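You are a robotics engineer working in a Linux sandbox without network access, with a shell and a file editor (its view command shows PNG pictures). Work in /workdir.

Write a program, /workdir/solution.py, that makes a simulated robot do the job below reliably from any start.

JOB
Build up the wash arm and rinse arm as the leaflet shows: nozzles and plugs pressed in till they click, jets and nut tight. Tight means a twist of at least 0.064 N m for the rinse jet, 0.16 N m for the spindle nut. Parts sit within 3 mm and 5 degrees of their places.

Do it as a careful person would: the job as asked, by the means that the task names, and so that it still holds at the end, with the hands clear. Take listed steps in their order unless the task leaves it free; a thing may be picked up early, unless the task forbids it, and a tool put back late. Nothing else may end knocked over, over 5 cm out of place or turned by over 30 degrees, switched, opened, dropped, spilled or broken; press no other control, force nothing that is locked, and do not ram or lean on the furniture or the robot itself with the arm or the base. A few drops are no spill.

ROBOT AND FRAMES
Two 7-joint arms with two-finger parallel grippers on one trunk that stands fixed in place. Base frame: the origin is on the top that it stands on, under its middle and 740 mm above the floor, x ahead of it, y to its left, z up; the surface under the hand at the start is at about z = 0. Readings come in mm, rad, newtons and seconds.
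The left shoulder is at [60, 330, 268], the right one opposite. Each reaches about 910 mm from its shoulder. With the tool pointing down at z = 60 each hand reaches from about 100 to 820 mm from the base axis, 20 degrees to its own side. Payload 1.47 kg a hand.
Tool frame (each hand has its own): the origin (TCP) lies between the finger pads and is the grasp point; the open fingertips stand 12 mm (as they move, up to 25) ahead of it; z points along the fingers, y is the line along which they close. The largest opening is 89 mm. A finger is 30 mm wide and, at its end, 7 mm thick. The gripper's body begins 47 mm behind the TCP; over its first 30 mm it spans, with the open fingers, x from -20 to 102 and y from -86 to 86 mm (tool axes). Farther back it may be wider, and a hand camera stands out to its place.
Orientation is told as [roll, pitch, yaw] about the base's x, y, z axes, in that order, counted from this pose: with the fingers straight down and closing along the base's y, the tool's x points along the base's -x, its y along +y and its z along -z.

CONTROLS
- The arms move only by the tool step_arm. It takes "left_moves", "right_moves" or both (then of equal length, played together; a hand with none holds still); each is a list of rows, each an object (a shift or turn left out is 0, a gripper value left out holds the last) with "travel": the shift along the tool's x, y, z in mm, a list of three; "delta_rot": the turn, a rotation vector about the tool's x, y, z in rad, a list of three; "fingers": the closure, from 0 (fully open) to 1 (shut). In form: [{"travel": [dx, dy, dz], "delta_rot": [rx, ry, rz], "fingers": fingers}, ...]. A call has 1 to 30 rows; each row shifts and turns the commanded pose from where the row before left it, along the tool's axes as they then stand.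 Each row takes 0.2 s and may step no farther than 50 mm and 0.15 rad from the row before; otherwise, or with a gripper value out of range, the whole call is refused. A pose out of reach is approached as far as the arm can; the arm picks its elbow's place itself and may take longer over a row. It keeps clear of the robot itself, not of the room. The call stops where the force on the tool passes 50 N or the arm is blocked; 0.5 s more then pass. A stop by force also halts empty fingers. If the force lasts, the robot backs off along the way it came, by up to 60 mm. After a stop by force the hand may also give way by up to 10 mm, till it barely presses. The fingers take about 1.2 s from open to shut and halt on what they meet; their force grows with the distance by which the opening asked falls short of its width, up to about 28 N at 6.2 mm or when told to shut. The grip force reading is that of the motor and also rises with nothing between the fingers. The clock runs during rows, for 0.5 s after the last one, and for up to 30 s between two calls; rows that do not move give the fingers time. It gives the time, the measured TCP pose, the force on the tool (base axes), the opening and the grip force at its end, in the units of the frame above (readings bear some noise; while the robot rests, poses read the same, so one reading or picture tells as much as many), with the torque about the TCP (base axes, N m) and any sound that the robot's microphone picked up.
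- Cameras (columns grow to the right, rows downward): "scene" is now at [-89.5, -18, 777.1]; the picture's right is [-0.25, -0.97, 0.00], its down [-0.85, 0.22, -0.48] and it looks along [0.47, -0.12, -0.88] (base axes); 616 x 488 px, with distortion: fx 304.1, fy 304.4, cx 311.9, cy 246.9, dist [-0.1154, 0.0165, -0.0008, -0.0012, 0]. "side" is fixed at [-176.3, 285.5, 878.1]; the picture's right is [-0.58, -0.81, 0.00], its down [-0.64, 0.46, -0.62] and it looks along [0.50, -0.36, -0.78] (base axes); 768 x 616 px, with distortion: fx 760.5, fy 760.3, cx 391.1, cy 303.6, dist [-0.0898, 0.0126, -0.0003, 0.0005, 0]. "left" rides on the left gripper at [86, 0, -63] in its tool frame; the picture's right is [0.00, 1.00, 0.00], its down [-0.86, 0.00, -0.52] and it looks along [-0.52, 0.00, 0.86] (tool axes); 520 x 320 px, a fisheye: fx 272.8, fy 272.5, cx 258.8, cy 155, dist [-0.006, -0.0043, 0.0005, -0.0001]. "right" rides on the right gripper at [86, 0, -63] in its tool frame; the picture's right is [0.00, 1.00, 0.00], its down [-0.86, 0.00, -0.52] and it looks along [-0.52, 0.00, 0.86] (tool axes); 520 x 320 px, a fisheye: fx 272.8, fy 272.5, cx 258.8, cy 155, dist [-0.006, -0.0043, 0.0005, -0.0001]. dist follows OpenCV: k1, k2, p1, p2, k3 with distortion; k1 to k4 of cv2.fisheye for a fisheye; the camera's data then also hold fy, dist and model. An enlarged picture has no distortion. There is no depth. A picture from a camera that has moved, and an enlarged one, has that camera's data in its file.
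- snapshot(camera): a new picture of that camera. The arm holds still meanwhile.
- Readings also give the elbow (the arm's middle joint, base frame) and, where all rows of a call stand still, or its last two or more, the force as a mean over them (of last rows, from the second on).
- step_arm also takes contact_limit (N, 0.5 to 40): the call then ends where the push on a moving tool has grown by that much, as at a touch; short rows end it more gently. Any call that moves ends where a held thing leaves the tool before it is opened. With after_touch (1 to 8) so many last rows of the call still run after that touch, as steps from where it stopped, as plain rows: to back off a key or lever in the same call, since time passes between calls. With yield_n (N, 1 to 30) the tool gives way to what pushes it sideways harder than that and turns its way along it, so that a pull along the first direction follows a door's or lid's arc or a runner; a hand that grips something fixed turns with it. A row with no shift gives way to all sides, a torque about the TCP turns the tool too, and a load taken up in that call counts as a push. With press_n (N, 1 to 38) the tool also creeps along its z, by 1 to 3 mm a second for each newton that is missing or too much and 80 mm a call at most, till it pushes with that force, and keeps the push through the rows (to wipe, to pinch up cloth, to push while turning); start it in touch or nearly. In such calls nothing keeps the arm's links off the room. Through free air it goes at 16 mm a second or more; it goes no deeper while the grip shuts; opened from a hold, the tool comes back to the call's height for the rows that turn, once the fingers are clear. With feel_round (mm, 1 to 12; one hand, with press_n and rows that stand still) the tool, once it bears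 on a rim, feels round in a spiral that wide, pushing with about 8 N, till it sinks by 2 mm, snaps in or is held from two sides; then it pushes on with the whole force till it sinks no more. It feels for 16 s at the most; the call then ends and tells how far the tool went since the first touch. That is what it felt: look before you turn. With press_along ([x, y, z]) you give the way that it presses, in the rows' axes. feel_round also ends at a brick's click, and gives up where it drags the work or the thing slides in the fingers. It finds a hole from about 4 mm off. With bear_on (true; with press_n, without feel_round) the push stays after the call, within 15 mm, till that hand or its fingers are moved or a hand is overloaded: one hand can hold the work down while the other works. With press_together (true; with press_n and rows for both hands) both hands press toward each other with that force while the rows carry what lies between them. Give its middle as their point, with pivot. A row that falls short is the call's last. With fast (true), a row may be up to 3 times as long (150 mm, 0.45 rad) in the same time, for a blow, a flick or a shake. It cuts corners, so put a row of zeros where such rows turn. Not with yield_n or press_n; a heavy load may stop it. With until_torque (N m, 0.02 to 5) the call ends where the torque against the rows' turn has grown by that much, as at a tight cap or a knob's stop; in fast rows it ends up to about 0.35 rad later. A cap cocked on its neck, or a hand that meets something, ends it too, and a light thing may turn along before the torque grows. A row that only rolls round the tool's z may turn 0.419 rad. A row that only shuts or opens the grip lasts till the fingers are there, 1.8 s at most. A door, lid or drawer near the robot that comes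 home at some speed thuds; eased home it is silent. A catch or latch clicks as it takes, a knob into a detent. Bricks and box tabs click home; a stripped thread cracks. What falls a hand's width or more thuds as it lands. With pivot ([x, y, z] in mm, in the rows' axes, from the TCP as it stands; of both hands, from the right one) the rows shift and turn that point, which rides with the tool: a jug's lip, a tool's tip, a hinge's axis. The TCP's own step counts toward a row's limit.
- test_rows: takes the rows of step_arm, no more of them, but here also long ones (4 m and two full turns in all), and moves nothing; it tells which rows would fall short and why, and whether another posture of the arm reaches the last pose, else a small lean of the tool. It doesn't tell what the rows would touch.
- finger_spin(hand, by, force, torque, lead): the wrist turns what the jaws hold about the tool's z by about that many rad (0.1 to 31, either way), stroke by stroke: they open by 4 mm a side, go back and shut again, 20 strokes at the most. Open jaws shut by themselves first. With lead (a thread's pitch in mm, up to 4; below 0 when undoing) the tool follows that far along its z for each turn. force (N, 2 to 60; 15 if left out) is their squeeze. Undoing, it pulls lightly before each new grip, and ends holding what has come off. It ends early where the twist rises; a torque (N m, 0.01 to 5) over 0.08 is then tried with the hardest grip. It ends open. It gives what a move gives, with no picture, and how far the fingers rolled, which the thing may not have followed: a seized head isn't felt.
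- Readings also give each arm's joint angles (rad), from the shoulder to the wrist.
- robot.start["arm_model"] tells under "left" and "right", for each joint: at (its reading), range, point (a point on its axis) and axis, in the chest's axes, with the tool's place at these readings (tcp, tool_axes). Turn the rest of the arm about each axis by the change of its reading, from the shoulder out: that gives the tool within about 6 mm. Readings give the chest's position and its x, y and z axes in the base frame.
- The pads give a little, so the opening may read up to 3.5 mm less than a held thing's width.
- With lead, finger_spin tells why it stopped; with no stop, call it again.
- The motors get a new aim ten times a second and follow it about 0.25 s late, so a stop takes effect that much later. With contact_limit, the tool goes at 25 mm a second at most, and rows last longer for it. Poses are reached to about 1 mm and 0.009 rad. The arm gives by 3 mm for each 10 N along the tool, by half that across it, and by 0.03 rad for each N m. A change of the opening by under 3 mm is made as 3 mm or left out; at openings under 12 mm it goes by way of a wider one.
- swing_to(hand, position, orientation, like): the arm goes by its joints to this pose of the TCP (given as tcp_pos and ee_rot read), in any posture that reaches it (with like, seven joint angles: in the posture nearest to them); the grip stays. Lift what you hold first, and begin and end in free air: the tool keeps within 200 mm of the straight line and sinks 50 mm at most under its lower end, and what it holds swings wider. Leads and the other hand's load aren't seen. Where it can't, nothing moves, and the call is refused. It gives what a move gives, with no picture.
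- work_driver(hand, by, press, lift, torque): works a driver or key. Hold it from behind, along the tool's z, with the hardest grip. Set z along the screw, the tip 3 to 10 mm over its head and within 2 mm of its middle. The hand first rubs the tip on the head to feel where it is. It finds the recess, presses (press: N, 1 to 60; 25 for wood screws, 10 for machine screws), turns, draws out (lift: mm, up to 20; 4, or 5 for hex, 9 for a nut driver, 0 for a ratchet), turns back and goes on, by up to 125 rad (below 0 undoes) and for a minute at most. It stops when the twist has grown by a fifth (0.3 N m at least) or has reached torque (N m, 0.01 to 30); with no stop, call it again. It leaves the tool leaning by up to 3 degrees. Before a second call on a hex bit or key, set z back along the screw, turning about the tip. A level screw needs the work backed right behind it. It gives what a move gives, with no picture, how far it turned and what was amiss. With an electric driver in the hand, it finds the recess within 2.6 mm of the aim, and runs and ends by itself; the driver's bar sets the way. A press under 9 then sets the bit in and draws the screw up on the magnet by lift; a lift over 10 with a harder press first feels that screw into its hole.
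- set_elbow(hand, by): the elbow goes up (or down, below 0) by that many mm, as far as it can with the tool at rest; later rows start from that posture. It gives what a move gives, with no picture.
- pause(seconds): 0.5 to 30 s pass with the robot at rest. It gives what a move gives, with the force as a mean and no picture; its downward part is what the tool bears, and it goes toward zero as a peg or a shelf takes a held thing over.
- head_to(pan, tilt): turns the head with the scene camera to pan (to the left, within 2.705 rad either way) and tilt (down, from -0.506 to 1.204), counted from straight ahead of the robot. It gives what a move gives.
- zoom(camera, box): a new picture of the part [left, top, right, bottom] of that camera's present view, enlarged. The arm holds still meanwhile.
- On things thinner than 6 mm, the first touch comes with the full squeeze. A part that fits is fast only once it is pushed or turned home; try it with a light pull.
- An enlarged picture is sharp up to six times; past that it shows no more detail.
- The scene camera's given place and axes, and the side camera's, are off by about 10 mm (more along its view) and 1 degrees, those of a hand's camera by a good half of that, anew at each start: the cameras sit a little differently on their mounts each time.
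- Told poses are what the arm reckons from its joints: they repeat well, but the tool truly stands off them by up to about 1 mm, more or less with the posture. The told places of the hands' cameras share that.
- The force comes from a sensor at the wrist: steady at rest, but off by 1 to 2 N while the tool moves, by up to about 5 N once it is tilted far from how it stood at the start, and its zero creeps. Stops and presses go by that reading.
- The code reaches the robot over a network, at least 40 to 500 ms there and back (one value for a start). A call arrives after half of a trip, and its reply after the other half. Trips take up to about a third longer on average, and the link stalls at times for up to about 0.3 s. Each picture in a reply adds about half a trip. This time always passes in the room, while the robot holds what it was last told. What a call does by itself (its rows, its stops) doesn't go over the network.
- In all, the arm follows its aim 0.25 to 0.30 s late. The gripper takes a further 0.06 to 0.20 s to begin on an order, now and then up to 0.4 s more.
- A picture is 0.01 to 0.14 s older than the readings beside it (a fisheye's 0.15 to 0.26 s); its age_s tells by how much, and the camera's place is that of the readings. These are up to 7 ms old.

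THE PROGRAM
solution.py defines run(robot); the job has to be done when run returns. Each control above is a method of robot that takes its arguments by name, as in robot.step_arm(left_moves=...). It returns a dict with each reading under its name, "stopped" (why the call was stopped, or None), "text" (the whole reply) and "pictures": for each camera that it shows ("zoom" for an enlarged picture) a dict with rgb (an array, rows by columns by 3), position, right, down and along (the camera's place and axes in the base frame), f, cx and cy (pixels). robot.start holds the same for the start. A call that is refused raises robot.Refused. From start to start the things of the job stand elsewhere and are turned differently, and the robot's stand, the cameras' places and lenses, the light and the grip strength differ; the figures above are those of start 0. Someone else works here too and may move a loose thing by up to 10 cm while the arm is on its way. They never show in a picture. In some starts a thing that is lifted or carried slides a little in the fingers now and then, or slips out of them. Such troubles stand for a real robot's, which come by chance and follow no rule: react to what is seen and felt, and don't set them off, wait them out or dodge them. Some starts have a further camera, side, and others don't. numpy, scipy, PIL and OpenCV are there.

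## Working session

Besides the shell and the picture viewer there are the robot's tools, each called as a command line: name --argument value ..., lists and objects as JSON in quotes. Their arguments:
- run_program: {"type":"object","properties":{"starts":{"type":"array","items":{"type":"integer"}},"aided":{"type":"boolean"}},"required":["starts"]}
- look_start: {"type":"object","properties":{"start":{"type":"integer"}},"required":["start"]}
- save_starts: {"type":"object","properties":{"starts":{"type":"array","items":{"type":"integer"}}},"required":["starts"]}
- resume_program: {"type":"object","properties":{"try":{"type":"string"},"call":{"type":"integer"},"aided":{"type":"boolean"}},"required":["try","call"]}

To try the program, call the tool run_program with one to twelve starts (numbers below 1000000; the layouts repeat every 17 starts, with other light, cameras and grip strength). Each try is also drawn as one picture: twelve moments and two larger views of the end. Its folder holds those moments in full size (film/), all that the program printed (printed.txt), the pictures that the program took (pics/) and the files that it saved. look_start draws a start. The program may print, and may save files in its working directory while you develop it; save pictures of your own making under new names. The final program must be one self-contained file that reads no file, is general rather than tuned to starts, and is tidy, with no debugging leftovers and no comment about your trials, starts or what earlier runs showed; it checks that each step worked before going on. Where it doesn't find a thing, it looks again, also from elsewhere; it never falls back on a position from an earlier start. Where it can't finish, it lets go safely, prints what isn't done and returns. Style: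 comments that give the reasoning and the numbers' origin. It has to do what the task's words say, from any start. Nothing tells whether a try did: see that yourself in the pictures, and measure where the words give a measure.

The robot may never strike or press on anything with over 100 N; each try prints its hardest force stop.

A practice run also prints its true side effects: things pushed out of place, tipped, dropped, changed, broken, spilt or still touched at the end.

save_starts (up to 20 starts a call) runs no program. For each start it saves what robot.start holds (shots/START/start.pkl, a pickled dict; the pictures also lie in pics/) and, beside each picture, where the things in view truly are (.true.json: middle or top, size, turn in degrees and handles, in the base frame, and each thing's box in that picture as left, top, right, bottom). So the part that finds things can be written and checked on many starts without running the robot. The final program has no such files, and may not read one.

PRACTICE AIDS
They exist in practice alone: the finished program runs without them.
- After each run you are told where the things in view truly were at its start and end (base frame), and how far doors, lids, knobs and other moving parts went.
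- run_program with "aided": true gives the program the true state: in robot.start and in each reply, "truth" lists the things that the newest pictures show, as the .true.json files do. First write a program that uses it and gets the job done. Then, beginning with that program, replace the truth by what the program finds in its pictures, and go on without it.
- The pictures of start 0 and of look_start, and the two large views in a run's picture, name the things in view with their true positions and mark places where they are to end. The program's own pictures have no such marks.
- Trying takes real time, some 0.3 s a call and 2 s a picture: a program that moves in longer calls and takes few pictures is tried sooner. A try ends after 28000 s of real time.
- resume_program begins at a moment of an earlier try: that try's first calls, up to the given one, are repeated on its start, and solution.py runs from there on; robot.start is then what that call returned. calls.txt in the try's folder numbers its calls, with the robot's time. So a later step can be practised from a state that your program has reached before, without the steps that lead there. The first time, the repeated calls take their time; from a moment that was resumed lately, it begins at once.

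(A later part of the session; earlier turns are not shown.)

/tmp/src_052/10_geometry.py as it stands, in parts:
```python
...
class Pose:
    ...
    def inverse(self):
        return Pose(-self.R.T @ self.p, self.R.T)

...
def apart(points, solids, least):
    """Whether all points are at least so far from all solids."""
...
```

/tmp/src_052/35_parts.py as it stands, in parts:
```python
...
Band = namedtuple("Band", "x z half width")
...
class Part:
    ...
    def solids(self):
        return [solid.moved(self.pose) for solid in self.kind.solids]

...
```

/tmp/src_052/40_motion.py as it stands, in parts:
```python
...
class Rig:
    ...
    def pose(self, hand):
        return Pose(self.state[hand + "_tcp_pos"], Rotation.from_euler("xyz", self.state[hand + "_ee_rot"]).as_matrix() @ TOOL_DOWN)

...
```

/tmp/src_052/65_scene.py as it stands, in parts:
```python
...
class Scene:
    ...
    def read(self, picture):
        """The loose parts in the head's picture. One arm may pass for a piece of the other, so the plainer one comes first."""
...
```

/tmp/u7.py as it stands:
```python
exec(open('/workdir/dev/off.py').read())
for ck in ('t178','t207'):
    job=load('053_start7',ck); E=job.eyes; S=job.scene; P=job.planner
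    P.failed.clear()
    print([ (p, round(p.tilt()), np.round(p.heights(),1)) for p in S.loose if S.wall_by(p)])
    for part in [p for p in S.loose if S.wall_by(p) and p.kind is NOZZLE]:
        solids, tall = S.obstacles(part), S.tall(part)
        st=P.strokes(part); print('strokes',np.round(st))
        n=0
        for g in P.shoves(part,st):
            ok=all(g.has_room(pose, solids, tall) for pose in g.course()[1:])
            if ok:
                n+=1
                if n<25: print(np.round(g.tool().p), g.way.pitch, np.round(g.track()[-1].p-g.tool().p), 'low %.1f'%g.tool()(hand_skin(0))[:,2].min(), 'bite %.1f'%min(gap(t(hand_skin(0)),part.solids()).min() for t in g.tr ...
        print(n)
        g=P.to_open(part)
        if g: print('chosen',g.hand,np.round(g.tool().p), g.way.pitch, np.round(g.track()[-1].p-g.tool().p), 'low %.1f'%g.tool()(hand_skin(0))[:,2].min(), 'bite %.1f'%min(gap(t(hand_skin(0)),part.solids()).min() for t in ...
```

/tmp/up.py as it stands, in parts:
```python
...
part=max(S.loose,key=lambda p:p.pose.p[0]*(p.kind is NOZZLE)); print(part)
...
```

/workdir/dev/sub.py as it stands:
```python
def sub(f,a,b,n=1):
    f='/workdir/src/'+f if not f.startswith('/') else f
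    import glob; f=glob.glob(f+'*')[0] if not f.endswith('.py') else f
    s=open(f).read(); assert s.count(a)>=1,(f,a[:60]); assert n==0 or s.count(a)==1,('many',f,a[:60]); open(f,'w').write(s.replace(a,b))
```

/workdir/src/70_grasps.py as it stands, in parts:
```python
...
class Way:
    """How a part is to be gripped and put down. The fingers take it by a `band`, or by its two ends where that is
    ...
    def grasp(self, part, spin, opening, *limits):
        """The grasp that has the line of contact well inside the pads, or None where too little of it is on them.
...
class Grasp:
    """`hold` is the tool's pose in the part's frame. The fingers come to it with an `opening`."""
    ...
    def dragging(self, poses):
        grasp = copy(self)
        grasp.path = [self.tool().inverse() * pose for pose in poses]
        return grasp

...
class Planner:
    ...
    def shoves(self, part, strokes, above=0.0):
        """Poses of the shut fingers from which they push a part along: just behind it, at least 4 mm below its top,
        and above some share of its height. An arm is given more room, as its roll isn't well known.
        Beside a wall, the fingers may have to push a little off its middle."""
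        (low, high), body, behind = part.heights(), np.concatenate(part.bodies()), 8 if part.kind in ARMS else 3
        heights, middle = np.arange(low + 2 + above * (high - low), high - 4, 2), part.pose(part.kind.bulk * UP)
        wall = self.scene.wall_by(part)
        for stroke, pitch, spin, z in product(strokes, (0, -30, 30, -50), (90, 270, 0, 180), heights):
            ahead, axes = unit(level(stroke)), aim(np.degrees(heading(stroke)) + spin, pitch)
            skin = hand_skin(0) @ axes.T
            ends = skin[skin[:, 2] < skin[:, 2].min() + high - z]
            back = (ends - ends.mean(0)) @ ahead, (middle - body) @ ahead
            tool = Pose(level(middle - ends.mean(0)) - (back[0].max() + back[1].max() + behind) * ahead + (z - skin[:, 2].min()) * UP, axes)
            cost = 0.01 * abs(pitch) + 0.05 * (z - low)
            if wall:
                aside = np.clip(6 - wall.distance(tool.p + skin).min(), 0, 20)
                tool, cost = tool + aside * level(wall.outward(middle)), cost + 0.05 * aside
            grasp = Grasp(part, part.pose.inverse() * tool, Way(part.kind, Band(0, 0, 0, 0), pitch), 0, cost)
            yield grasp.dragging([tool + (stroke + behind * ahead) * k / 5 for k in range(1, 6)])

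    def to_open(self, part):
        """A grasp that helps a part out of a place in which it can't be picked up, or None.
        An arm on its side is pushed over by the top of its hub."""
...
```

```bash
cd /workdir; python3 - <<'E'
exec(open('/workdir/dev/sub.py').read())
sub('70', """            grasp = Grasp(part, part.pose.inverse() * tool, Way(part.kind, Band(0, 0, 0, 0), pitch), 0, cost)
            yield grasp.dragging([tool + (stroke + behind * ahead) * k / 5 for k in range(1, 6)])
""", """            grasp = Grasp(part, part.pose.inverse() * tool, Way(part.kind, Band(0, 0, 0, 0), pitch), 0, cost)
            track = [tool + (stroke + behind * ahead) * k / 5 for k in range(1, 6)]
            if not wall or not apart(np.array([pose.p + skin for pose in track]), part.solids(), -3):
                yield grasp.dragging(track)
""")
sub('70', """        Beside a wall, the fingers may have to push a little off its middle.\"\"\"""", """        Beside a wall, the fingers may have to push off its middle, as long as they still catch it by 3 mm.\"\"\"""")
E
grep -n "def apart" -A8 src/10_geometry.py; OMP_NUM_THREADS=1 timeout 500 python3 /tmp/u7.py | grep -v "^ \[" | tail -22; OMP_NUM_THREADS=1 timeout 500 python3 /tmp/up.py
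```

```text
192:def apart(points, solids, least):
193-    """Whether all points are at least so far from all solids."""
194-    points = points.reshape(-1, 3)
195-    low, high = points.min(0) - least, points.max(0) + least
196-    for solid in solids:
197-        reach = solid.extent()
198-        if (solid.pose.p - reach < high).all() and (solid.pose.p + reach > low).all():
199-            near = points[points[:, 2] < solid.pose.p[2] + reach[2] + least]
200-            if solid.distance(near).min() < least:
[269. 570.  34.] 30 [38.  0. -0.] low 5.2 bite -4.0 1.5
[269. 567.  29.] -50 [38.  0. -0.] low 1.2 bite -5.4 1.56
[269. 567.  31.] -50 [38.  0.  0.] low 3.2 bite -4.2 1.66
[269. 567.  33.] -50 [38.  0. -0.] low 5.2 bite -3.2 1.7
12
chosen left [269. 570.  30.] 30 [38.  0. -0.] low 1.2 bite -6.4
[(nozzle[299.3 589.8   9. ] t81 a-18 s0.92?, 81, array([-2.2, 20.2]))]
strokes [[  0. -35.   0.]
[326. 570.  31.] 30 [-38.  -0.  -0.] low 1.8 bite -6.4 1.19
[326. 570.  33.] 30 [-38.  -0.   0.] low 3.8 bite -5.3 1.32
[326. 570.  35.] 30 [-38.  -0.   0.] low 5.8 bite -4.4 1.46
[326. 567.  29.] -50 [-38.  -0.  -0.] low 1.8 bite -5.3 1.52
[326. 567.  31.] -50 [-38.  -0.  -0.] low 3.8 bite -4.7 1.61
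[326. 567.  33.] -50 [-38.  -0.  -0.] low 5.8 bite -3.8 1.69
[268. 570.  31.] 30 [38.  0.  0.] low 1.8 bite -6.7 1.19
[268. 570.  33.] 30 [38.  0. -0.] low 3.8 bite -5.6 1.32
[268. 570.  35.] 30 [38.  0.  0.] low 5.8 bite -4.4 1.46
[268. 567.  29.] -50 [38.  0.  0.] low 1.8 bite -5.6 1.52
[268. 567.  31.] -50 [38.  0.  0.] low 3.8 bite -4.7 1.61
[268. 567.  33.] -50 [38.  0.  0.] low 5.8 bite -3.7 1.69
12
chosen left [326. 570.  31.] 30 [-38.  -0.  -0.] low 1.8 bite -6.4
nozzle[746.9 447.6  10.3] t90 a101 s0.96?
wash nozzle [386, 497] 90 gap 0.2 ('WallWay', 'left', 15)  2.0
wash nozzle [386, 497] 45 gap 6.0 None ('shove', array([-0.08, 38.  ,  0.  ]), 30, 'bite -7.8') 8.1
wash nozzle [386, 497] 45 gap 0.3 None ('shove', array([  0.08, -38.  ,  -0.  ]), 30, 'bite -6.5') 6.5
wash nozzle [386, 497] 135 gap 0.3 None ('shove', array([  0.08, -38.  ,   0.  ]), 30, 'bite -7.1') 5.8
wash nozzle [386, 497] 30 gap 2.0 None ('shove', array([  0.08, -38.  ,   0.  ]), 30, 'bite -7.2') 8.1
wash nozzle [386, 497] 150 gap 2.0 None ('shove', array([-0.08, 38.  , -0.  ]), 30, 'bite -7.4') 6.6
wash nozzle [386, 497] 0 gap 0.3 ('Way', 'left', 15)  2.2
wash nozzle [386, -350] 90 gap 0.2 ('WallWay', 'right', 15)  1.9
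wash nozzle [386, -350] 45 gap 6.0 None ('shove', array([-0.08, 38.  , -0.  ]), 30, 'bite -7.8') 8.1
wash nozzle [386, -350] 45 gap 0.3 None ('shove', array([-0.08, 38.  , -0.  ]), 30, 'bite -6.8') 6.7
wash nozzle [386, -350] 135 gap 0.3 None ('shove', array([-0.08, 38.  , -0.  ]), 30, 'bite -7.8') 5.8
wash nozzle [386, -350] 30 gap 2.0 None ('shove', array([-0.08, 38.  ,  0.  ]), 30, 'bite -7.0') 7.8
wash nozzle [386, -350] 150 gap 2.0 None ('shove', array([-0.08, 38.  , -0.  ]), 30, 'bite -7.4') 6.8
wash nozzle [386, -350] 0 gap 0.3 ('Way', 'right', 15)  2.4
wash nozzle [100, 585] 90 gap 0.2 ('WallWay', 'left', 25)  2.3
wash nozzle [100, 585] 45 gap 6.0 None ('shove', array([-38.  ,  -0.08,   0.  ]), 30, 'bite -7.8') 8.4
wash nozzle [100, 585] 45 gap 0.3 None ('shove', array([38.  ,  0.08,  0.  ]), 30, 'bite -6.5') 6.6
wash nozzle [100, 585] 135 gap 0.3 None ('shove', array([38.  ,  0.08,  0.  ]), 30, 'bite -7.1') 6.1
wash nozzle [100, 585] 30 gap 2.0 None ('shove', array([38.  ,  0.08,  0.  ]), 30, 'bite -7.2') 8.1
wash nozzle [100, 585] 150 gap 2.0 None ('shove', array([-38.  ,  -0.08,   0.  ]), 30, 'bite -7.4') 7.0
wash nozzle [100, 585] 0 gap 0.3 None ('shove', array([38.  ,  0.08, -0.  ]), 30, 'bite -5.6') 9.1
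wash nozzle [-50, 585] 90 gap 0.2 ('WallWay', 'left', 25)  2.5
wash nozzle [-50, 585] 45 gap 6.0 None ('shove', array([-38.  ,  -0.08,   0.  ]), 30, 'bite -7.8') 8.5
wash nozzle [-50, 585] 45 gap 0.3 None ('shove', array([38.  ,  0.08,  0.  ]), 30, 'bite -6.5') 6.6
wash nozzle [-50, 585] 135 gap 0.3 None ('shove', array([38.  ,  0.08,  0.  ]), 30, 'bite -7.1') 6.0
wash nozzle [-50, 585] 30 gap 2.0 None ('shove', array([38.  ,  0.08,  0.  ]), 30, 'bite -7.2') 7.8
wash nozzle [-50, 585] 150 gap 2.0 None ('shove', array([-38.  ,  -0.08,  -0.  ]), 30, 'bite -7.4') 6.9
wash nozzle [-50, 585] 0 gap 0.3 None ('shove', array([38.  ,  0.08,  0.  ]), 30, 'bite -5.6') 8.6
wash nozzle [170, np.float64(108.0)] 90 gap 0.2 ('Way', 'left', 0)  2.2
wash nozzle [170, np.float64(108.0)] 45 gap 6.0 ('Way', 'left', 0)  1.9
wash nozzle [170, np.float64(108.0)] 45 gap 0.3 ('Way', 'left', 0)  1.6
wash nozzle [170, np.float64(108.0)] 135 gap 0.3 None ('shove', array([-0.08, 38.  , -0.  ]), -50, 'bite -7.9') 5.9
wash nozzle [170, np.float64(108.0)] 30 gap 2.0 ('Way', 'left', 0)  1.7
wash nozzle [170, np.float64(108.0)] 150 gap 2.0 ('Way', 'left', 0)  1.7
wash nozzle [170, np.float64(108.0)] 0 gap 0.3 ('Way', 'left', 0)  2.1
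```

```bash
cd /workdir; dev/final.sh; wc solution.py; grep -n -i -E "DEV|LOG\b|pickle|open\(|truth|start [0-9]|\brun [0-9]|trial|debug|earlier|TODO" solution.py | head -20; python3 -m pyflakes solution.py 2>/dev/null | head; grep -n "print(" solution.py; grep -v "#DEV" src/50_vision.py
```

```text
  2890  19742 156983 solution.py
387:    """The log ratio of two channels: it hardly changes between light and shade. The 8 calms the grain in the dark."""
388:    return np.log((rgb[..., a] + 8) / (rgb[..., b] + 8))
562:        """Goes halfway to a new finding, where that is no surer than the earlier ones."""
2129:    def to_open(self, part):
2685:        elif grasp := self.planner.to_open(part):
2862:                print(f"{seat or step.__name__}: {trouble}")
2886:        print("Not done: " + ", ".join(left) if left else "The wash arm and the rinse arm are built up.")


# ---------------------------------------------------------------- pictures

class Camera:
    """A camera's lens, and what calibration adds: its true seat on the mount and the colour of its white."""

    def __init__(self, name, data):
        self.name, self.size = name, data["rgb"].shape[1::-1]
        self.matrix = np.array([[data["f"], 0, data["cx"]], [0, data["fy"], data["cy"]], [0, 0, 1]])
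        self.distortion, self.fisheye = np.array(data["dist"], float), data["model"] == "fisheye"
        self.mount, self.white = Pose([0, 0, 0]), np.ones(3)

    def pixels(self, points):
        """Where points, given in the camera's frame, fall in its plain (distorted) view."""
        project = cv2.fisheye.projectPoints if self.fisheye else cv2.projectPoints
        return project(points.reshape(-1, 1, 3), np.zeros(3), np.zeros(3), self.matrix, self.distortion)[0].reshape(-1, 2)


def told_pose(data):
    u, _, vt = np.linalg.svd(np.stack([data["right"], data["down"], data["along"]], 1))
    return Pose(data["position"], u @ vt)


class Picture:
    """A picture without distortion. `hidden` marks the pixels that the robot itself covers."""

    def __init__(self, rgb, pose, f, centre):
        self.rgb, self.pose, self.f, self.centre = rgb, pose, f, np.array(centre, float)
        self.hidden = np.zeros(rgb.shape[:2], np.uint8)

    def project(self, points):
        c = self.pose.local(points)
        return self.f * c[..., :2] / np.maximum(c[..., 2:], 1.0) + self.centre

    def rays(self, uv):
        return np.concatenate([(uv - self.centre) / self.f, np.ones(np.shape(uv)[:-1] + (1,))], -1) @ self.pose.R.T

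    def hit(self, uv, z):
        """Where the lines of sight meet the level z."""
        rays = self.rays(np.asarray(uv, float))
        return self.pose.p + rays * (z - self.pose.p[2]) / rays[..., 2:]

    def scale(self, point):
        """Pixels per mm at a point."""
        return self.f / max(self.pose.local(point)[2], 1.0)

    @staticmethod
    def sample(image, uv, outside=0):
        uv = uv.astype(np.float32)
        return cv2.remap(image, uv[..., 0], uv[..., 1], cv2.INTER_LINEAR, borderValue=outside)

    def cover(self, bodies, margin):
        """`hidden`, and with it the pixels of convex bodies (each a set of points), widened by so many pixels."""
        mask = self.hidden.copy()
        for points in bodies:
            points = points[self.pose.local(points)[:, 2] > 8]
            if len(points) > 2:
                hull = cv2.convexHull(self.project(points).clip(-8000, 8000).astype(np.int32))
                cv2.fillConvexPoly(mask, hull, 255)
                cv2.polylines(mask, [hull], True, 255, 1 + 2 * int(margin))
        return mask

    def shows(self, uv, mask):
        return self.sample(mask, uv[None], 255)[0] == 0 if len(uv) else np.zeros(0, bool)


def overhead(pictures, low, high, scale):
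    """Joins pictures taken from one place into one that looks straight down from there, so that things on the
    table have the same size all over it: `scale` pixels per mm, between the corners low and high."""
    eye = pictures[0].pose.p
    whole = Picture(np.zeros((int((high[0] - low[0]) * scale), int((high[1] - low[1]) * scale), 3), np.float32),
                    Pose(eye, [[0, -1, 0], [-1, 0, 0], [0, 0, -1]]), eye[2] * scale,
                    [(high[1] - eye[1]) * scale, (high[0] - eye[0]) * scale])
    table = whole.hit(np.moveaxis(np.indices(whole.hidden.shape)[::-1], 0, -1), 0.0)
    best = np.zeros(whole.hidden.shape)
    for picture in pictures:
        uv = picture.project(table)
        depth = np.minimum(uv, np.array(picture.hidden.shape[::-1]) - 1 - uv).min(-1)
        chosen = (depth > best) & (picture.sample(picture.hidden, uv) == 0)
        whole.rgb[chosen], best[chosen] = picture.sample(picture.rgb, uv)[chosen], depth[chosen]
    whole.hidden[best == 0] = 255
    return whole


def find_rectangle(picture, signal, size, z, middle, span, yaws):
    """The pose of the level rectangle, within `span` of a place, that holds most of a signal and has least of it round."""
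    step, best = 2.0, (-np.inf, None)
    along = np.arange(-span - max(size) / 2 - 20, span + max(size) / 2 + 20, step)
    grid = np.stack(np.meshgrid(along, along, [0], indexing="ij"), -1)[:, :, 0]
    inner, outer = [tuple(2 * int((s + extra) / step / 2) + 1 for s in size[::-1]) for extra in (0, 30)]
    for yaw in yaws:
        frame = Pose([middle[0], middle[1], z], about_z(yaw))
        uv = picture.project(frame(grid))
        value = (signal(picture.sample(picture.rgb, uv)) - 0.5) * (picture.sample(picture.hidden, uv, 255) == 0)
        score = 2 * cv2.boxFilter(value, -1, inner, normalize=False) - cv2.boxFilter(value, -1, outer, normalize=False)
        score[np.abs(grid).max(-1) > span] = -np.inf
        if score.max() > best[0]:
            best = score.max(), Pose(frame(grid.reshape(-1, 3)[score.argmax()]), frame.R)
    return best[1]


# ---------------------------------------------------------------- fitting outlines

def in_front(picture, points):
    """A long convex body, cut off where it would pass behind the camera."""
    depth = picture.pose.local(points)[:, 2:] - 40
    ahead = depth[:, 0] > 0
    if ahead.all() or not ahead.any():
        return points
    cuts = points[ahead, None] + (points[~ahead] - points[ahead, None]) * depth[ahead, None] / (depth[ahead, None] - depth[~ahead])
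    return np.r_[points[ahead], cuts.reshape(-1, 3)]


def outline(picture, feature, pose, spacing):
    """Points on a feature's outline, `spacing` pixels apart, and their outward normals in the picture."""
    hulls = []
    for body in feature.bodies + feature.front:
        points = in_front(picture, pose(body))
        uv = picture.project(points)
        order = cv2.convexHull(uv.astype(np.float32), returnPoints=False).ravel()
        sides = uv[np.r_[order[1:], order[0]]] - uv[order]
        hulls.append((points[order], uv[order], unit(sides[:, ::-1] * [1, -1]), norm(sides)))
    found, normals = [], []
    for i, (corners, _, outward, lengths) in enumerate(hulls[:len(feature.bodies)]):
        ends = np.cumsum(lengths)
        along = np.arange(spacing / 2, min(ends[-1], 8000), spacing)
        k = np.searchsorted(ends, along)
        points = corners[k] + (1 - (ends[k] - along) / lengths[k])[:, None] * (corners[(k + 1) % len(corners)] - corners[k])
        uv, free = picture.project(points), np.ones(len(k), bool)
        for _, other, other_outward, _ in hulls[:i] + hulls[i + 1:]:
            free &= (uv @ other_outward.T - (other * other_outward).sum(1)).max(1) > 1.5
        found.append(points[free])
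        normals.append(outward[k][free])
    return np.concatenate(found), np.concatenate(normals)


def both_sides(profiles):
    """The means over the three pixels before and the three after each place along profiles."""
    sums = np.cumsum(profiles, 1) / 3
    return sums[:, 4:-6] - sums[:, 1:-9], sums[:, 8:-2] - sums[:, 5:-5]


def find_edges(picture, signal, uv, normals, reach):
    """Looks along each normal, `reach` pixels either way, for the sharpest step: shadows and mirror images on the
    table are blurred. A step that leaves the signal's colour is preferred, but glare can wash any colour out.
    The edge is put at the middle of the change, as blur doesn't shift that. Gives the places and the steps."""
    along = np.arange(-reach - 5, reach + 6)
    colours = picture.sample(picture.rgb, uv[:, None] + along[:, None] * normals[:, None])
    inner, outer = both_sides(np.sqrt(colours))
    drop = np.sqrt(norm(inner - outer) / 5)
    if signal:
        inner, outer = both_sides(signal(colours))
        drop = drop * (0.8 + 0.6 * (inner - outer))
    best = (drop * (1 - 0.3 * (along[5:-5] / reach) ** 2)).argmax(1)
    rows, near = np.arange(len(uv))[:, None], best[:, None] + np.arange(2, 9)
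    change = ((colours[rows, near + 1] - colours[rows, near - 1]) ** 2).sum(-1) ** 1.5 + 1e-6
    return uv + ((change * along[near]).sum(1) / change.sum(1))[:, None] * normals, drop[rows[:, 0], best]


class Edges:
    """Edges found in a picture for points of a model. Each edge and the camera span a plane that its point has to lie in."""

    def __init__(self, picture, mask, pose, features, reach, floor):
        self.eye, scale = picture.pose.p, picture.scale(pose.p)
        points, planes, drops = [np.zeros((0, 3))], [np.zeros((0, 3))], [np.zeros(0)]
        end_on = unit(self.eye - pose.p) @ pose.z
        for feature in features:
            if feature.facing not in (None, np.sign(end_on) * (abs(end_on) > 0.2)):
                continue
            found, normals = outline(picture, feature, pose, max(feature.spacing * scale, 2.5))
            uv = picture.project(found)
            shown = picture.shows(uv + 4 * normals, mask) & picture.shows(uv - 4 * normals, mask) & (found[:, 2] > floor)
            if shown.any():
                uv, drop = find_edges(picture, feature.signal, uv[shown], normals[shown], max(2, int(reach * scale)))
                points.append(pose.local(found[shown]))
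                planes.append(unit(np.cross(picture.rays(uv), picture.rays(uv + normals[shown, ::-1] * [-1, 1]))))
                drops.append(drop)
        self.points, self.planes = np.concatenate(points), np.concatenate(planes)
        self.weights = ramp(np.concatenate(drops), 0.25, 0.5)

    def misses(self, pose):
        return ((pose(self.points) - self.eye) * self.planes).sum(1)


def stiffness(shift, twist, axes=np.eye(3)):
    """How firmly a pose is known, from its likely errors along (mm) and about (rad) three axes."""
    spread = np.r_[np.broadcast_to(shift, 3), np.broadcast_to(twist, 3)]
    both = np.kron(np.eye(2), axes)
    return both @ np.diag(spread ** -2.0) @ both.T


def upright(shift, twist):
    """The firmness of a thing that stands at a known height, and can only slide and turn."""
    return stiffness([shift, shift, 0.01], [0.001, 0.001, twist])


def fit(views, features, start, firmness, reaches=(5, 2.5, 1.2, 0.8), floor=-np.inf):
    """Moves a model from `start` till its outlines lie on the edges in the views (pairs of picture and mask).
    What lies under the level `floor` is hidden. Gives the pose, the share of the outline that has an edge on it, and the edges."""
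    pose = start
    for reach in reaches:
        edges = [Edges(picture, mask, pose, features, reach, floor) for picture, mask in views]
        planes, weights = np.concatenate([e.planes for e in edges]), np.concatenate([e.weights for e in edges])
        if len(weights) < 8:
            return start, 0.0, edges
        noise = max(0.15, reach / 4)
        for _ in range(4):
            misses = np.concatenate([e.misses(pose) for e in edges])
            slopes = np.c_[planes, np.cross(np.concatenate([e.points for e in edges]) @ pose.R.T, planes)]
            # Neighbouring edges err together, so that about six of them tell as much as a single one would.
            weighted = slopes.T * weights / (noise ** 2 + misses ** 2) / 6
            off = np.r_[pose.p - start.p, turn_of(pose.R @ start.R.T)]
            step = -np.linalg.solve(weighted @ slopes + firmness, weighted @ misses + firmness @ off)
            pose = Pose(pose.p + step[:3], turn(step[3:]) @ pose.R)
    misses = np.concatenate([e.misses(pose) for e in edges])
    return pose, float(np.mean(weights / (1 + (misses / (0.3 + 0.3 * reaches[-1])) ** 4))), edges


def fit_widely(views, features, start, firmness, reaches, floor=-np.inf):
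    """Like `fit`, without the edges. Shiny steel has false edges near the true ones, so where the fit is poor
    it is begun again from poses that are drawn as widely as the firmness allows."""
    pose, share, _ = fit(views, features, start, firmness, reaches, floor)
    if share < 0.6:
        draws = np.random.default_rng(0).multivariate_normal(np.zeros(6), 2 * np.linalg.inv(firmness), 50)
        fits = [fit(views, features, Pose(start.p + d[:3], turn(d[3:]) @ start.R), firmness, reaches, floor) for d in draws]
        best = max(fits, key=lambda entry: entry[1])
        if best[1] > max(0.55, share + 0.1):
            return best[:2]
    return pose, share


def fit_any_way(views, kind, starts, unrest):
    """The best fit of a spray arm that may lie on any side and lean on anything. The starts are tried at eight rolls,
    and the best outcomes are then varied at random, four times over. Stray edges score up to 70, a real arm 90 or more."""
    rng, eye = np.random.default_rng(0), views[0][0].pose.p

    def tried(start):
        # Edges that are found count for it and those that aren't against it, so that the holes tell top from bottom.
        pose, share, edges = fit(views, kind.edges, start, stiffness(10, [0.3, 0.1, 0.1], start.R), (6, 4, 2.5, 1.5))
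        return pose, (share - 0.35) * sum(len(e.points) for e in edges) - 3 * unrest(kind, pose)

    def varied(pose):       # what a picture leaves most open: the ends' distances, the place along the bar, the roll
        ends = pose([[-kind.radius, 0, 0], [kind.radius, 0, 0]])
        ends += rng.normal(0, 15, (2, 1)) * unit(eye - ends) + rng.normal(0, 5, (2, 3))
        axes = shortest_turn(pose.x, ends[1] - ends[0]) @ pose.R
        roll = rng.normal(0, 0.3) + rng.choice([0, 0, 0, -0.5, 0.5, 1]) * np.pi
        return Pose(ends.mean(0) + rng.normal(0, 16) * axes[:, 0], axes @ turn([roll, 0, 0]))

    found = [tried(start * Pose([0, 0, 0], turn([k * np.pi / 4, 0, 0]))) for start in starts for k in range(8)]
    for keep in (12, 6, 2, 1):
        found.sort(key=lambda entry: -entry[1])
        found += [tried(varied(pose)) for pose, _ in found[:keep] for _ in range(72 // keep)]
    pose, score = max(found, key=lambda entry: entry[1])
    return Part(kind, pose, float(score) / 150)


# ---------------------------------------------------------------- recognising parts

def peaks(score, least, apart):
    """The pixels where a score is highest within a distance, the highest first."""
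    rows, columns = np.nonzero((score > least) & (score == ndimage.maximum_filter(score, 1 + 2 * int(apart * 0.7))))
    kept = []
    for k in np.argsort(-score[rows, columns]):
        uv = np.array([columns[k], rows[k]], float)
        if all(norm(uv - other) > apart for other in kept):
            kept.append(uv)
    return kept


def blobs(flat, kind):
    """Lines of sight to the patches of a kind's colour and size in an overhead picture."""
    radius = min(kind.width / 2, 25) * flat.f / (flat.pose.p[2] - 20)
    reach = int(radius * 1.5) + 1
    distance = np.hypot(*np.mgrid[-reach:reach + 1, -reach:reach + 1]) / radius
    inside = ramp(distance, 1.05, 0.8) * (distance > 0.9 * kind.bore / kind.width)
    around = (distance > 1.15) & (distance < 1.5)
    template = (inside / inside.sum() - 0.6 * around / around.sum()).astype(np.float32)
    rgb = flat.rgb
    if kind.colour is black:        # against its own background, as the table is dark in places and glares in others
        background = cv2.medianBlur(rgb.max(-1).clip(0, 255).astype(np.uint8), 4 * int(radius) + 1)
        rgb = rgb * (105 / np.clip(background, 60, 150).astype(np.float32))[..., None]
    score = cv2.filter2D(kind.colour(rgb) * (flat.hidden == 0), -1, template, borderType=cv2.BORDER_CONSTANT)
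    return peaks(score, 0.36, 1.3 * radius)


def search_outline(flat, kind, z, yaws):
    """The four likeliest places of a steel part at a height, each with its four best level poses. The directions of
    its edges are matched all over an overhead picture; they are doubled, so that the sign doesn't count."""
    shade = np.sqrt(flat.rgb)
    field = ((cv2.Sobel(shade, -1, 1, 0) + 1j * cv2.Sobel(shade, -1, 0, 1)) ** 2).sum(-1)
    field *= ramp(np.sqrt(np.abs(field)), 1, 5) / (np.abs(field) + 1e-6) * (cv2.dilate(flat.hidden, np.ones((5, 5))) == 0)
    size = [fft.next_fast_len(n + 120) for n in field.shape]
    spectrum = fft.fft2(ndimage.gaussian_filter(field, 1.0).astype(np.complex64), size)
    face, found = kind.bodies[0][:, 2].max(), []
    for yaw in yaws:
        template, pose = np.zeros(size, np.complex64), Pose(flat.hit([0, 0], z + face), about_z(yaw))
        for feature in kind.features[:2]:
            points, normals = outline(flat, Feature(body * [1, 1, 0] for body in feature.bodies), pose, 1.0)
            u, v = flat.project(points).round().astype(int).T
            template[v, u] = (normals @ [1, 1j]) ** 2
        score = fft.ifft2(spectrum * fft.fft2(template).conj()).real[:field.shape[0], :field.shape[1]]
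        found += [(Pose(flat.hit([u, v], z + face) - face * UP, pose.R), score[int(v), int(u)] / np.abs(template).sum())
                  for u, v in peaks(score, score.max() / 2, 40)[:3]]
    poses, places = [pose for pose, _ in sorted(found, key=lambda entry: -entry[1])], []
    while poses and len(places) < 4:
        here = [pose for pose in poses if norm(pose.p - poses[0].p) < 50]
        poses = [pose for pose in poses if pose not in here]
        places.append(here[:4])
    return places


def rest_on(kind, axes, place, floor):
    """The pose in which a part with these axes touches the level `floor`."""
    return Pose([place[0], place[1], floor - (kind.points @ axes[2]).min()], axes)


def tilted(*tilts):
    return [about_z(k * np.pi / 6) @ about_y(np.radians(tilt)) for tilt in tilts for k in range(12)]


def attitudes(kind):
    """The ways in which a part may lie. One with a stem lies on the side of its head, but the bush tips on to
    its stem, by atan(9 / 22), and a jet may also rest on its spout, by atan(5 / 4.5)."""
    upright = [about_z(k * np.pi / 9) for k in range(3 if kind is NUT else 1)]
    if len(kind.bodies) == 1:
        return upright + [about_z(k * np.pi / 4) @ about_y(np.pi / 2) for k in range(4 if kind is SPACER else 0)]
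    return upright + [about_y(np.pi) @ axes for axes in upright] + tilted(*{BUSH: [68], JET: [90, 138]}.get(kind, [90]))


def coloured(picture, mask, part):
    """How far a part's outline is filled with its colour: 0.7 or more for a real one, little for a fit to stray edges."""
    uv = picture.project(np.concatenate([0.7 * body + 0.3 * body.mean(0) for body in part.bodies()]))
    uv = uv[picture.shows(uv, mask)]
    return part.kind.colour(picture.sample(picture.rgb, uv[None])).mean() if len(uv) else 0.0


def recognise(views, kind, sight, floors):
    """The best fit of a kind of part on a line of sight (a picture and a pixel). It is first tried in each way that it
    can rest on one of the levels `floors`. It is then let free, as it may lean on something."""
    def refit(part, height, tilt, reaches):
        spin = 0.25 if kind is NUT or abs(part.pose.z[2]) < 0.9 else tilt
        in_socket = SOCKET_FLOOR in floors and part.pose.z[2] > 0.99 and abs(part.pose.p[2] - kind.middle - SOCKET_FLOOR) < 1.5
        return Part(kind, *fit(views, kind.features, part.pose, stiffness([4, 4, height], [tilt, tilt, spin]), reaches,
                               RACK_TOP if in_socket else -np.inf)[:2], close)

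    def best(parts, count=1):
        return sorted(parts, key=lambda part: -part.share)[:count]

    def rested(ways, offsets=(0,)):
        for axes in ways:
            for floor in floors:
                if floor != SOCKET_FLOOR or (axes[2, 2] > 0.99 and kind in (NOZZLE, PLUG, JET)):
                    middle = sight[0].hit(sight[1], rest_on(kind, axes, np.zeros(2), floor)(kind.bulk * UP)[2])
                    for offset in offsets:
                        yield refit(Part(kind, Pose(middle - kind.bulk * axes[:, 2] + offset, axes)), 0.05, 0.002,
                                    (0.25 * kind.width, 0.13 * kind.width, 1.5))

    close = len(views) > 1
    resting = list(rested(attitudes(kind)))
    if kind.colour is black and best(resting)[0].share < 0.65:      # its shadow may have drawn the line of sight aside
        resting += rested(attitudes(kind), [0.22 * kind.width * toward(k * np.pi / 3) for k in range(6)])
    # The arm's own reckoning is off by up to 1 mm, so the height is not held quite fast.
    fine = (1.5, 1, 0.8, 0.8) if close else (2, 1.5, 1.5)
    part = best(refit(part, 0.12, 0.002, fine) for part in best(resting, 3))[0]
    if part.share > (0.9 if close else 0.7):
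        return part
    starts = best(resting, 4)
    if close and part.share < 0.75:
        starts += best(rested(tilted(30, 60, 120, 150)), 5)
    leaning = best(refit(part, 3 if close else 1, 0.2, (5, 4, 3) + fine) for part in starts)[0]
    return leaning if leaning.share > part.share + 0.25 * (1.05 - part.share) else part
```

```bash
cd /workdir; cat dev/mock.py | head -30; (OMP_NUM_THREADS=1 timeout 500 python3 dev/mock.py 9 | tail -5)
```

```text
# kinematic mock: python3 dev/mock.py layout...   (tests planning and job logic only)
import glob,sys,time,json,re,traceback
import os
src=''.join(open(f).read() for f in sorted(glob.glob(os.environ.get('SRC','/workdir/src')+'/*.py')))
SW=[]
src='\n'.join(l for l in src.split('\n') if not ('#DEV' in l and ('.index' in l or 'ckpt' in l)))
V='-v' in sys.argv
exec(re.sub(r'\bprint\((.*#DEV)',r'say(\1',src))
np.set_printoptions(precision=1,suppress=True,linewidth=170)
def say(*a):
    if V or a[0] in ('blocker of',): print('   ',*a)
CAMERA_AXES = np.array([[0, -0.856, -0.517], [1, 0, 0], [0, -0.517, 0.856]])
class Refused(Exception): pass
class Robot:
    Refused=Refused
    def __init__(s):
        s.q={h:PARKING[2].copy() for h in HANDS}; s.w={h:88.7 for h in HANDS}; s.t=0; s.start=s.reply(); s.job=None; s.calls=0
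    def reply(s,stopped=None,text='',**k):
        r=dict(text=text,stopped=stopped,**k)
        for h in HANDS:
            T=tool_pose(h,s.q[h]); r[h+'_tcp_pos']=T.p; r[h+'_ee_rot']=Rotation.from_matrix(T.R@TOOL_DOWN).as_euler('xyz'); r[h+'_joint angles']=s.q[h]; r[h+'_gripper_width']=s.w[h]; r[h+'_contact_force']=[0,0,0]; r[h+'_gripper_force']=0
        return r
    def swing_to(s,hand,like,**k): s.t+=1.5+np.abs(s.q[hand]-like).max(); s.calls+=1; s.q[hand]=np.array(like); c,r=arm_balls(hand,s.q[hand],NO_BALLS); SW.append((tool_pose(hand,s.q[hand]).p[2],(gap(c[11:24],s.job.rig.room)-r[11:24]).min(),like[1],like[5])); return s.reply()
    def finger_spin(s,**k): s.t+=80; return s.reply('rose to the torque',**{'fingers rolled':34})
    def step_arm(s,**k):
        s.calls+=1
        for h in HANDS:
            rows=k.get(h+'_moves',[]); s.t+=0.2*len(rows)+0.45
            for row in rows:
                T=tool_pose(h,s.q[h]); assert norm(np.array(row.get('travel',[0,0,0.])))<=50 and (norm(np.array(row.get('delta_rot',[0,0,0.])))<=0.15 or 'travel' not in row)
  swings 166 z>550 0 max 414.0 room<40 1 back 2 back&near 2 views [0.8 2.  2.3 2.7 2.9]
9 ok cpu 73 sim 2093 calls 815 r:bush0>0p0 r:sleeve0>0p0 l:nozzle90>0p-60 l:nozzle90>90p0 l:nozzle90>0p-56 l:nozzle90>0p-56 l:nozzle90>90p0E l:nozzle90>0p-60 l:nozzle90>0p-60 l:nozzle90>0p30 l:plug0>0p0 l:plug180>110p15 l:plug110>90p34 l:plug90>0p-48 r:jet0>0p30
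```

```bash
cd /workdir; python3 - <<'E'
import ast,builtins,symtable
s=open('solution.py').read()
g={}; exec(s,g)
def walk(t):
    for sym in t.get_symbols():
        if sym.is_global() and sym.is_referenced() and sym.get_name() not in g and not hasattr(builtins,sym.get_name()): print('undefined',sym.get_name(),t.get_name())
    for c in t.get_children(): walk(c)
walk(symtable.symtable(s,'s','exec'))
tree=ast.parse(s)
stores={n.attr for n in ast.walk(tree) if isinstance(n,ast.Attribute) and isinstance(n.ctx,ast.Store)}
loads={n.attr for n in ast.walk(tree) if isinstance(n,ast.Attribute) and isinstance(n.ctx,ast.Load)}
defs={n.name for n in ast.walk(tree) if isinstance(n,(ast.FunctionDef,ast.ClassDef))}
names={n.id for n in ast.walk(tree) if isinstance(n,ast.Name) and isinstance(n.ctx,ast.Load)}
print('attrs loaded never stored',sorted(loads-stores-defs))
print('stored never loaded',sorted(stores-loads))
print('defs unused',sorted(defs-loads-names))
print('globals unused',sorted(k for k in g if k not in names and not k.startswith('__')))
E
mkdir -p /tmp/fin; cp solution.py /tmp/fin/; (SRC=/tmp/fin OMP_NUM_THREADS=1 timeout 500 python3 dev/mock.py 11 | tail -3); sed -n 1,12p solution.py; tail -60 solution.py
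```

```text
undefined x top
undefined y top
undefined k top
undefined side top
undefined b top
undefined reach top
undefined q top
undefined self top
attrs loaded never stored ['BORDER_CONSTANT', 'GaussianBlur', 'INTER_LINEAR', 'Refused', 'Rodrigues', 'Sobel', 'T', '__name__', 'abs', 'all', 'any', 'append', 'arange', 'arccos', 'arcsin', 'arctan', 'arctan2', 'argmax', 'argmin', 'argsort', 'array', 'as_euler', 'as_matrix', 'as_rotvec', 'asarray', 'astype', 'average', 'boxFilter', 'broadcast_to', 'c_', 'ceil', 'choice', 'clip', 'complex64', 'concatenate', 'conj', 'convexHull', 'convolve', 'copy', 'copysign', 'cos', 'cross', 'cumsum', 'default_rng', 'degrees', 'diag', 'diff', 'dilate', 'einsum', 'error', 'errstate', 'fft2', 'fillConvexPoly', 'filter2D', 'flatnonzero', 'float32', 'from_euler', 'from_matrix', 'fromkeys', 'full', 'gaussian_filter', 'get', 'hypot', 'ifft2', 'indices', 'inf', 'int32', 'interp', 'inv', 'items', 'join', 'kron', 'linalg', 'linspace', 'log', 'max', 'maximum', 'maximum_filter', 'mean', 'median', 'medianBlur', 'meshgrid', 'mgrid', 'min', 'minimum', 'moveaxis', 'multivariate_normal', 'nan', 'ndarray', 'ndindex', 'next_fast_len', 'nonzero', 'normal', 'ones', 'pi', 'polylines', 'pop', 'projectPoints', 'ptp', 'r_', 'radians', 'random', 'ravel', 'real', 'reduce', 'remap', 'remove', 'reshape', 'round', 'searchsorted', 'shape', 'sign', 'sin', 'solve', 'sort', 'splitlines', 'sqrt', 'stack', 'start', 'startswith', 'sum', 'svd', 'swapaxes', 'tan', 'tolist', 'uint8', 'uniform', 'values', 'where', 'x', 'y', 'z', 'zeros']
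stored never loaded []
defs unused ['__add__', '__call__', '__mul__', '__str__']
globals unused ['run']
  swings 161 z>550 0 max 424.0 room<40 3 back 2 back&near 1 views [0. 0. 0. 0. 0.]
11 FAIL at end plug at -180 mm: NoWay('the right arm finds no path') cpu 52 sim 1209 calls 583 r:bush0>0p0 r:sleeve0>0p0 r:jet0>0p0 r:jet90>0p-60 r:jet90>0p-56 l:nozzle90>0p-60 l:nozzle90>0p-56 l:nozzle90>0p-48 l:nozzle90>90p-15 l:nozzle90>0p34 l:nozzle90>90p0E l:nozzle90>0p30 l:plug0>0p-15 l:nozzle58>0p-60
"""Builds up the wash arm and the rinse arm on their manifold, in the leaflet's order.

The hands' cameras are calibrated on the racks and the head's camera on the mat. The head surveys the bench, and a
hand's camera then measures each part by fitting its outline. A part that lies on its side or its head is stood up
first. Rings and arms are centred on the spindle by touch. Nozzles and plugs are pressed in till they click, and the
jets are turned to a torque, while the other hand holds the arm; the nut comes last. Each step is checked by sight,
force or sound, and after trouble it is tried again from a fresh look.

Lengths are in mm, forces in N and angles in rad unless degrees are named. Places are in the base frame.
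"""
from collections import namedtuple
from contextlib import suppress
                rig.rise(hand)
        if carried:
            rig.park(OTHER[carried.hand])
            hands.put_down(carried, self.planner.put_aside(carried, carried.part.pose.p, bool) or carried.part.pose)

    def recover(self, seat, trouble):
        """Frees the hands and finds out how things stand."""
        if seat:
            self.scene.manifold.close = False       # it stands loose, and may have been dragged
        for _ in range(4):
            try:
                self.free_hands(seat, isinstance(trouble, Dropped))
                if self.scene.fixtures:
                    self.scene.survey()
                if seat and not seat.done and seat.look():
                    self.scene.survey()     # the head took it for a loose part
                return
            except SETBACKS as another:
                trouble = another

    def persist(self, step, seat=None, attempts=12):
        """Does a step, and after trouble tries it again. Gives whether it worked."""
        failed, count, self.rig.leeway = self.planner.failed, len(self.planner.failed), 0.0
        for attempt in range(attempts):
            if len(failed) == count:        # no grasp was to blame this time, so all get another chance
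                failed.clear()
            count, self.planner.whim = len(failed), 1.5 * (attempt > 1)
            try:
                step(seat) if seat else step()
                return True
            except SETBACKS as trouble:
                print(f"{seat or step.__name__}: {trouble}")
                self.recover(seat, trouble)
                if seat and seat.done:
                    return True
        return False

    def give_up(self):
        """What a hand still holds is lowered till it rests on something, and let go there."""
        for hand in HANDS:
            if self.hands.grip[hand]:
                with suppress(Trouble):
                    self.rig.feel(hand, -UP, self.rig.pose(hand).p[2])
                    self.hands.let_go(hand)

    def run(self):
        if self.persist(self.set_up, attempts=3):
            for seat in self.seats:
                if not self.persist(self.mount, seat):
                    break
        left = [str(seat) for seat in self.seats if not seat.done]
        if not left and not self.persist(self.line_up, attempts=3):
            left = ["lining up the arms"]
        if left:
            self.give_up()
        print("Not done: " + ", ".join(left) if left else "The wash arm and the rinse arm are built up.")


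def run(robot):
    Job(robot).run()
```

```bash
cd /workdir; nproc; sed -n 30,120p dev/mock.py; (SRC=/tmp/src_052 OMP_NUM_THREADS=1 timeout 500 python3 dev/mock.py 11 | tail -2) & (OMP_NUM_THREADS=1 timeout 500 python3 dev/mock.py 11 -v > /tmp/m11.txt 2>&1); wait; tail -40 /tmp/m11.txt | cut -c1-220
```

```text
2
                T=tool_pose(h,s.q[h]); assert norm(np.array(row.get('travel',[0,0,0.])))<=50 and (norm(np.array(row.get('delta_rot',[0,0,0.])))<=0.15 or 'travel' not in row)
                if 'fingers' in row:
                    g=s.job.hands.grip[h]; s.w[h]=max(88.7*(1-row['fingers']),g.width if g else 0); continue
                if row==STILL: continue
                p=follow(h,s.q[h],T*Pose(row.get('travel',[0,0,0]),turn(row.get('delta_rot',[0,0,0]))))
                if p is None: raise RuntimeError('row fails '+h+str(s.q[h]))
                s.q[h]=p[-1]
        return s.reply(text='heard: snap' if 'left_moves' in k and 'right_moves' in k else '')
K={k.name:k for k in SMALL_KINDS+ARMS}
def layout(n,rng):
    T=json.load(open(f'/workdir/shots/{n}/pics/000_scene.true.json'))['things']; parts=[]
    m=[t for t in T if 'manifold' in t['name']][0]; bench=Pose([320,-50,0] if n==4 else m['centre'][:2]+[0])
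    for t in T:
        if t['name'] in K:
            k=K[t['name']]; R=about_z(np.radians(t['yaw']))@turn(np.radians(t['tilt'])*np.eye(3)[0 if k in ARMS else 1]); h=k.points[:,2]
            p=Pose(np.array(t['centre'])-R@[0,0,(h.min()+h.max())/2],R)
            if t['tilt'] in (0,90,180) and k not in ARMS: p=rest_on(k,R,p.p,min((0,8,10),key=lambda f:abs(f-p(k.points)[:,2].min())))
            parts.append(Part(k,p))
    return bench,Part(MANIFOLD,Pose(m['centre'][:2]+[0],about_z(np.radians(-5 if n==4 else 0))),close=True),parts
def trial(n):
    rng=np.random.default_rng(n); robot=Robot(); bench,man,parts=layout(n%17,rng)
    def init(s,rig): s.rig=rig; s.head=None
    Eyes.__init__=init; Eyes.find_bench=lambda s:s.set_bench(bench); Eyes.calibrate=lambda s:None
    Eyes.shoot=lambda s,name,t,r:Picture(np.zeros((4,4,3),np.float32),s.rig.pose(name)*Pose(CAMERA_AT,CAMERA_AXES),100,[2,2])
    def survey(s):
        if s.manifold: return
        s.manifold=man; s.loose=parts; s.update_work()
        for k in (NUT,JET,JET,JET,JET):
            while 1:
                p=bench([rng.uniform(-190,90),rng.uniform(-410,-150),0]); f=s.floor(p); lying=k is JET and rng.random()<0.3
                a=Part(k,rest_on(k,about_z(rng.uniform(0,7))@about_y(np.pi/2*lying),p,f))
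                if f<=8 and apart(np.concatenate([x.skin(4) for x in a.solids()]),[x for o in parts for x in o.solids()]+s.fixtures[:-2]+man.solids(),4) and apart(a.pose(k.points),s.fixtures[-2:],-0.1): parts.append(a); break
    def inspect(s,place):
        s.views(place,55,185)
        for p in s.loose: p.close|=norm(level(p.pose.p-place))<45 and p.kind not in ARMS
    Scene.survey=survey; Scene.inspect=inspect; Scene.refit=lambda s,pics,part,*a,**k:(part.pose,1.0)
    Scene.read_arm=lambda s,pics,part:Part(part.kind,part.pose*Pose([0,0,0],turn([-wrap(part.roll(),np.pi/2),0,0])),1.0,True)
    Hands.centre=lambda s,g,t:None; Hands.is_fast=lambda s,h:True
    def ease(s,hand,most,done=lambda:False):
        if not done(): s.bear(hand,4)
        return done()
    Hands.ease=ease
    globals()['fit']=lambda v,f,start,*a:(start,1.0,None)
    moves=[]; rel=Hands.relocate
    def relocate(s,g,goal): moves.append(f"{g.hand[0]}:{g.part.kind.name.split()[-1]}{g.part.tilt():.0f}>{abs(g.way.tilt):.0f}p{g.way.pitch}{'E' if g.way.by_ends else 'S'*(g.width!=g.part.kind.width)}"); rel(s,g,goal)
    Hands.relocate=relocate
    job=Job(robot); robot.job=job; job.set_up(); t0=time.time(); res='ok'
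    try:
        for seat in job.seats:
            t1=time.time(); job.rig.leeway=0; say('==',seat); job.mount(seat)
            if time.time()-t1>25: moves.append(f'[{seat} {time.time()-t1:.0f}s]')
    except Exception as e:
        res=f'FAIL at {seat}: {e!r}'
        if not isinstance(e,Trouble) or V: traceback.print_exc()
    Hands.relocate=rel; globals().update(job=job,seat=seat)
    A=np.array(SW); SW.clear(); print('  swings',len(A),'z>550',(A[:,0]>550).sum(),'max',A[:,0].max().round(),'room<40',(A[:,1]<40).sum(),'back',(A[:,2]<-0.8).sum(),'back&near',((A[:,2]<-0.7)&(A[:,1]<60)).sum(),'views',np.percentile(globals().get('VIEW_COSTS') or [0],[50,75,90,97,100]))
    print(n,res,f'cpu {time.time()-t0:.0f} sim {robot.t:.0f} calls {robot.calls}',' '.join(moves),flush=True)
for a in sys.argv[1:]:
    if a.isdigit(): trial(int(a))
def why(job,part,ways):
    P=job.planner; G=list(P.grasps(part,ways)); print('geometric',len(G),[(g.way.pitch,round(g.way.tilt),round(np.degrees(angle_between(g.tool().z,-UP)))) for g in G][:14])
    for h in HANDS:
        for g in G[:6]:
            sp=job.rig.space(h,hand_balls(g.opening),alone=True); q=postures(h,g.tool()); n0=len(q)
            q=q[(np.abs(q[:, 0]) < 2.6) & (np.abs(q[:, 2]) < 2.4) & (q[:, 3] > 0.55)]
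            c=sp.clearance(q,True) if len(q) else [-99]; hov=sp.above(g.approach())
            print(h,n0,len(q),'best clear %.0f'%np.max(c),q[np.argmax(c)] if len(q) else '', 'hover',hov.p-g.tool().p,'entry',sp.entry([hov,g.approach(),g.tool()],job.rig.joints(h))[1])
  swings 161 z>550 0 max 424.0 room<40 3 back 2 back&near 1 views [1.6 2.2 2.5 2.7 3. ]
11 FAIL at end plug at -180 mm: NoWay('the right arm finds no path') cpu 50 sim 1209 calls 583 r:bush0>0p0 r:sleeve0>0p0 r:jet0>0p0 r:jet90>0p-60 r:jet90>0p-56 l:nozzle90>0p-60 l:nozzle90>0p-56 l:nozzle90>0p-48 l:nozzle90>90p-15 l:nozzle90>0p34 l:nozzle90>90p0E l:nozzle90>0p30 l:plug0>0p-15 l:nozzle58>0p-60
      grip 36.7 36.7 0 [0. 0. 0.]
      swivel 0.0
      lower 40.0 -> 15 False [ 0. -0. 15.] [0. 0. 0.]
      lower 15.0 -> 0 False [ 0. -0.  0.] [0. 0. 0.]
       bear 4 [ 369.1 -100.8  101.9] [0. 0. 0.] -0.6 [0. 0. 0.]
    == wash nozzle at -140 mm
    blocker of nozzle[327.9 365.   11.5] t58 a-155 s1.00 : plug[314.  387.   17.8] t0 a-48 s1.00
    take left plug[314.  387.   17.8] t0 a-48 s1.00 lean 15.0 (-15, 0, 25) spot [-2.  0. 15.] 37 1.03
      touched False False 0.0 [-0.  0.  0.]
      grip 25 25 0 [0. 0. 0.]
    put down at [230.  315.   25.8]
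      lower 50.0 -> 8 False [0. 0. 8.] [0. 0. 0.]
      lower 8.0 -> -6 False [ 0.  0. -6.] [0. 0. 0.]
    take left nozzle[327.9 365.   11.5] t58 a-155 s1.00 lean 2.0 (-60, 0, 20.8) spot [-5.   0.  22.5] 32.8 2.72
      touched False False -0.0 [ 0. -0. -0.]
      grip 20.8 20.8 0 [0. 0. 0.]
    put down at [290.  105.   23.8]
      lower 50.0 -> 8 False [-0.  0.  8.] [0. 0. 0.]
      lower 8.0 -> -6 False [-0.  0. -6.] [0. 0. 0.]
    take right nozzle[290.  105.   23.8] t0 a60 s1.00 lean 0.0 (0, 0, 20.8) spot [ 0.   0.  22.5] 32.8 1.6
      touched False False -0.0 [ 0. -0. -0.]
      grip 20.8 20.8 0 [0. 0. 0.]
    take left wash[370.   0.  69.] t0 a90 s1.00 lean 20.0 (20, 0, 36.7) spot [10. -0. 19.] 56.7 2.55
    take left wash[370.   0.  69.] t0 a90 s1.00 lean 0.0 (0, 0, 36.7) spot [ 0.  0. 18.] 56.7 2.87
      touched False False 0.0 [-0.  0.  0.]
      grip 36.7 36.7 0 [0. 0. 0.]
      swivel 0.0
      lower 40.0 -> 15 False [-0. -0. 15.] [0. 0. 0.]
      lower 15.0 -> 0 False [ 0. -0.  0.] [0. 0. 0.]
       bear 4 [ 369.  -140.7  101.9] [0. 0. 0.] -1.0 [0. 0. 0.]
    == end plug at -180 mm
    take right plug[230.  315.   25.8] t0 a-90 s1.00 lean 0.0 (0, 0, 25) spot [ 0.  0. 21.] 37 1.74
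      touched False False -0.0 [ 0. -0. -0.]
      grip 25 25 0 [0. 0. 0.]
    take left wash[370.   0.  69.] t0 a90 s1.00 lean 0.0 (0, 0, 36.7) spot [ 0.  0. 18.] 56.7 2.8
      touched False False 0.0 [-0.  0.  0.]
      grip 36.7 36.7 0 [0. 0. 0.]
      swivel 0.0
  swings 161 z>550 0 max 424.0 room<40 3 back 2 back&near 1 views [1.6 2.2 2.5 2.7 3. ]
11 FAIL at end plug at -180 mm: NoWay('the right arm finds no path') cpu 53 sim 1209 calls 583 r:bush0>0p0 r:sleeve0>0p0 r:jet0>0p0 r:jet90>0p-60 r:jet90>0p-56 l:nozzle90>0p-60 l:nozzle90>0p-56 l:nozzle90>0p-48 l:nozzle9
```

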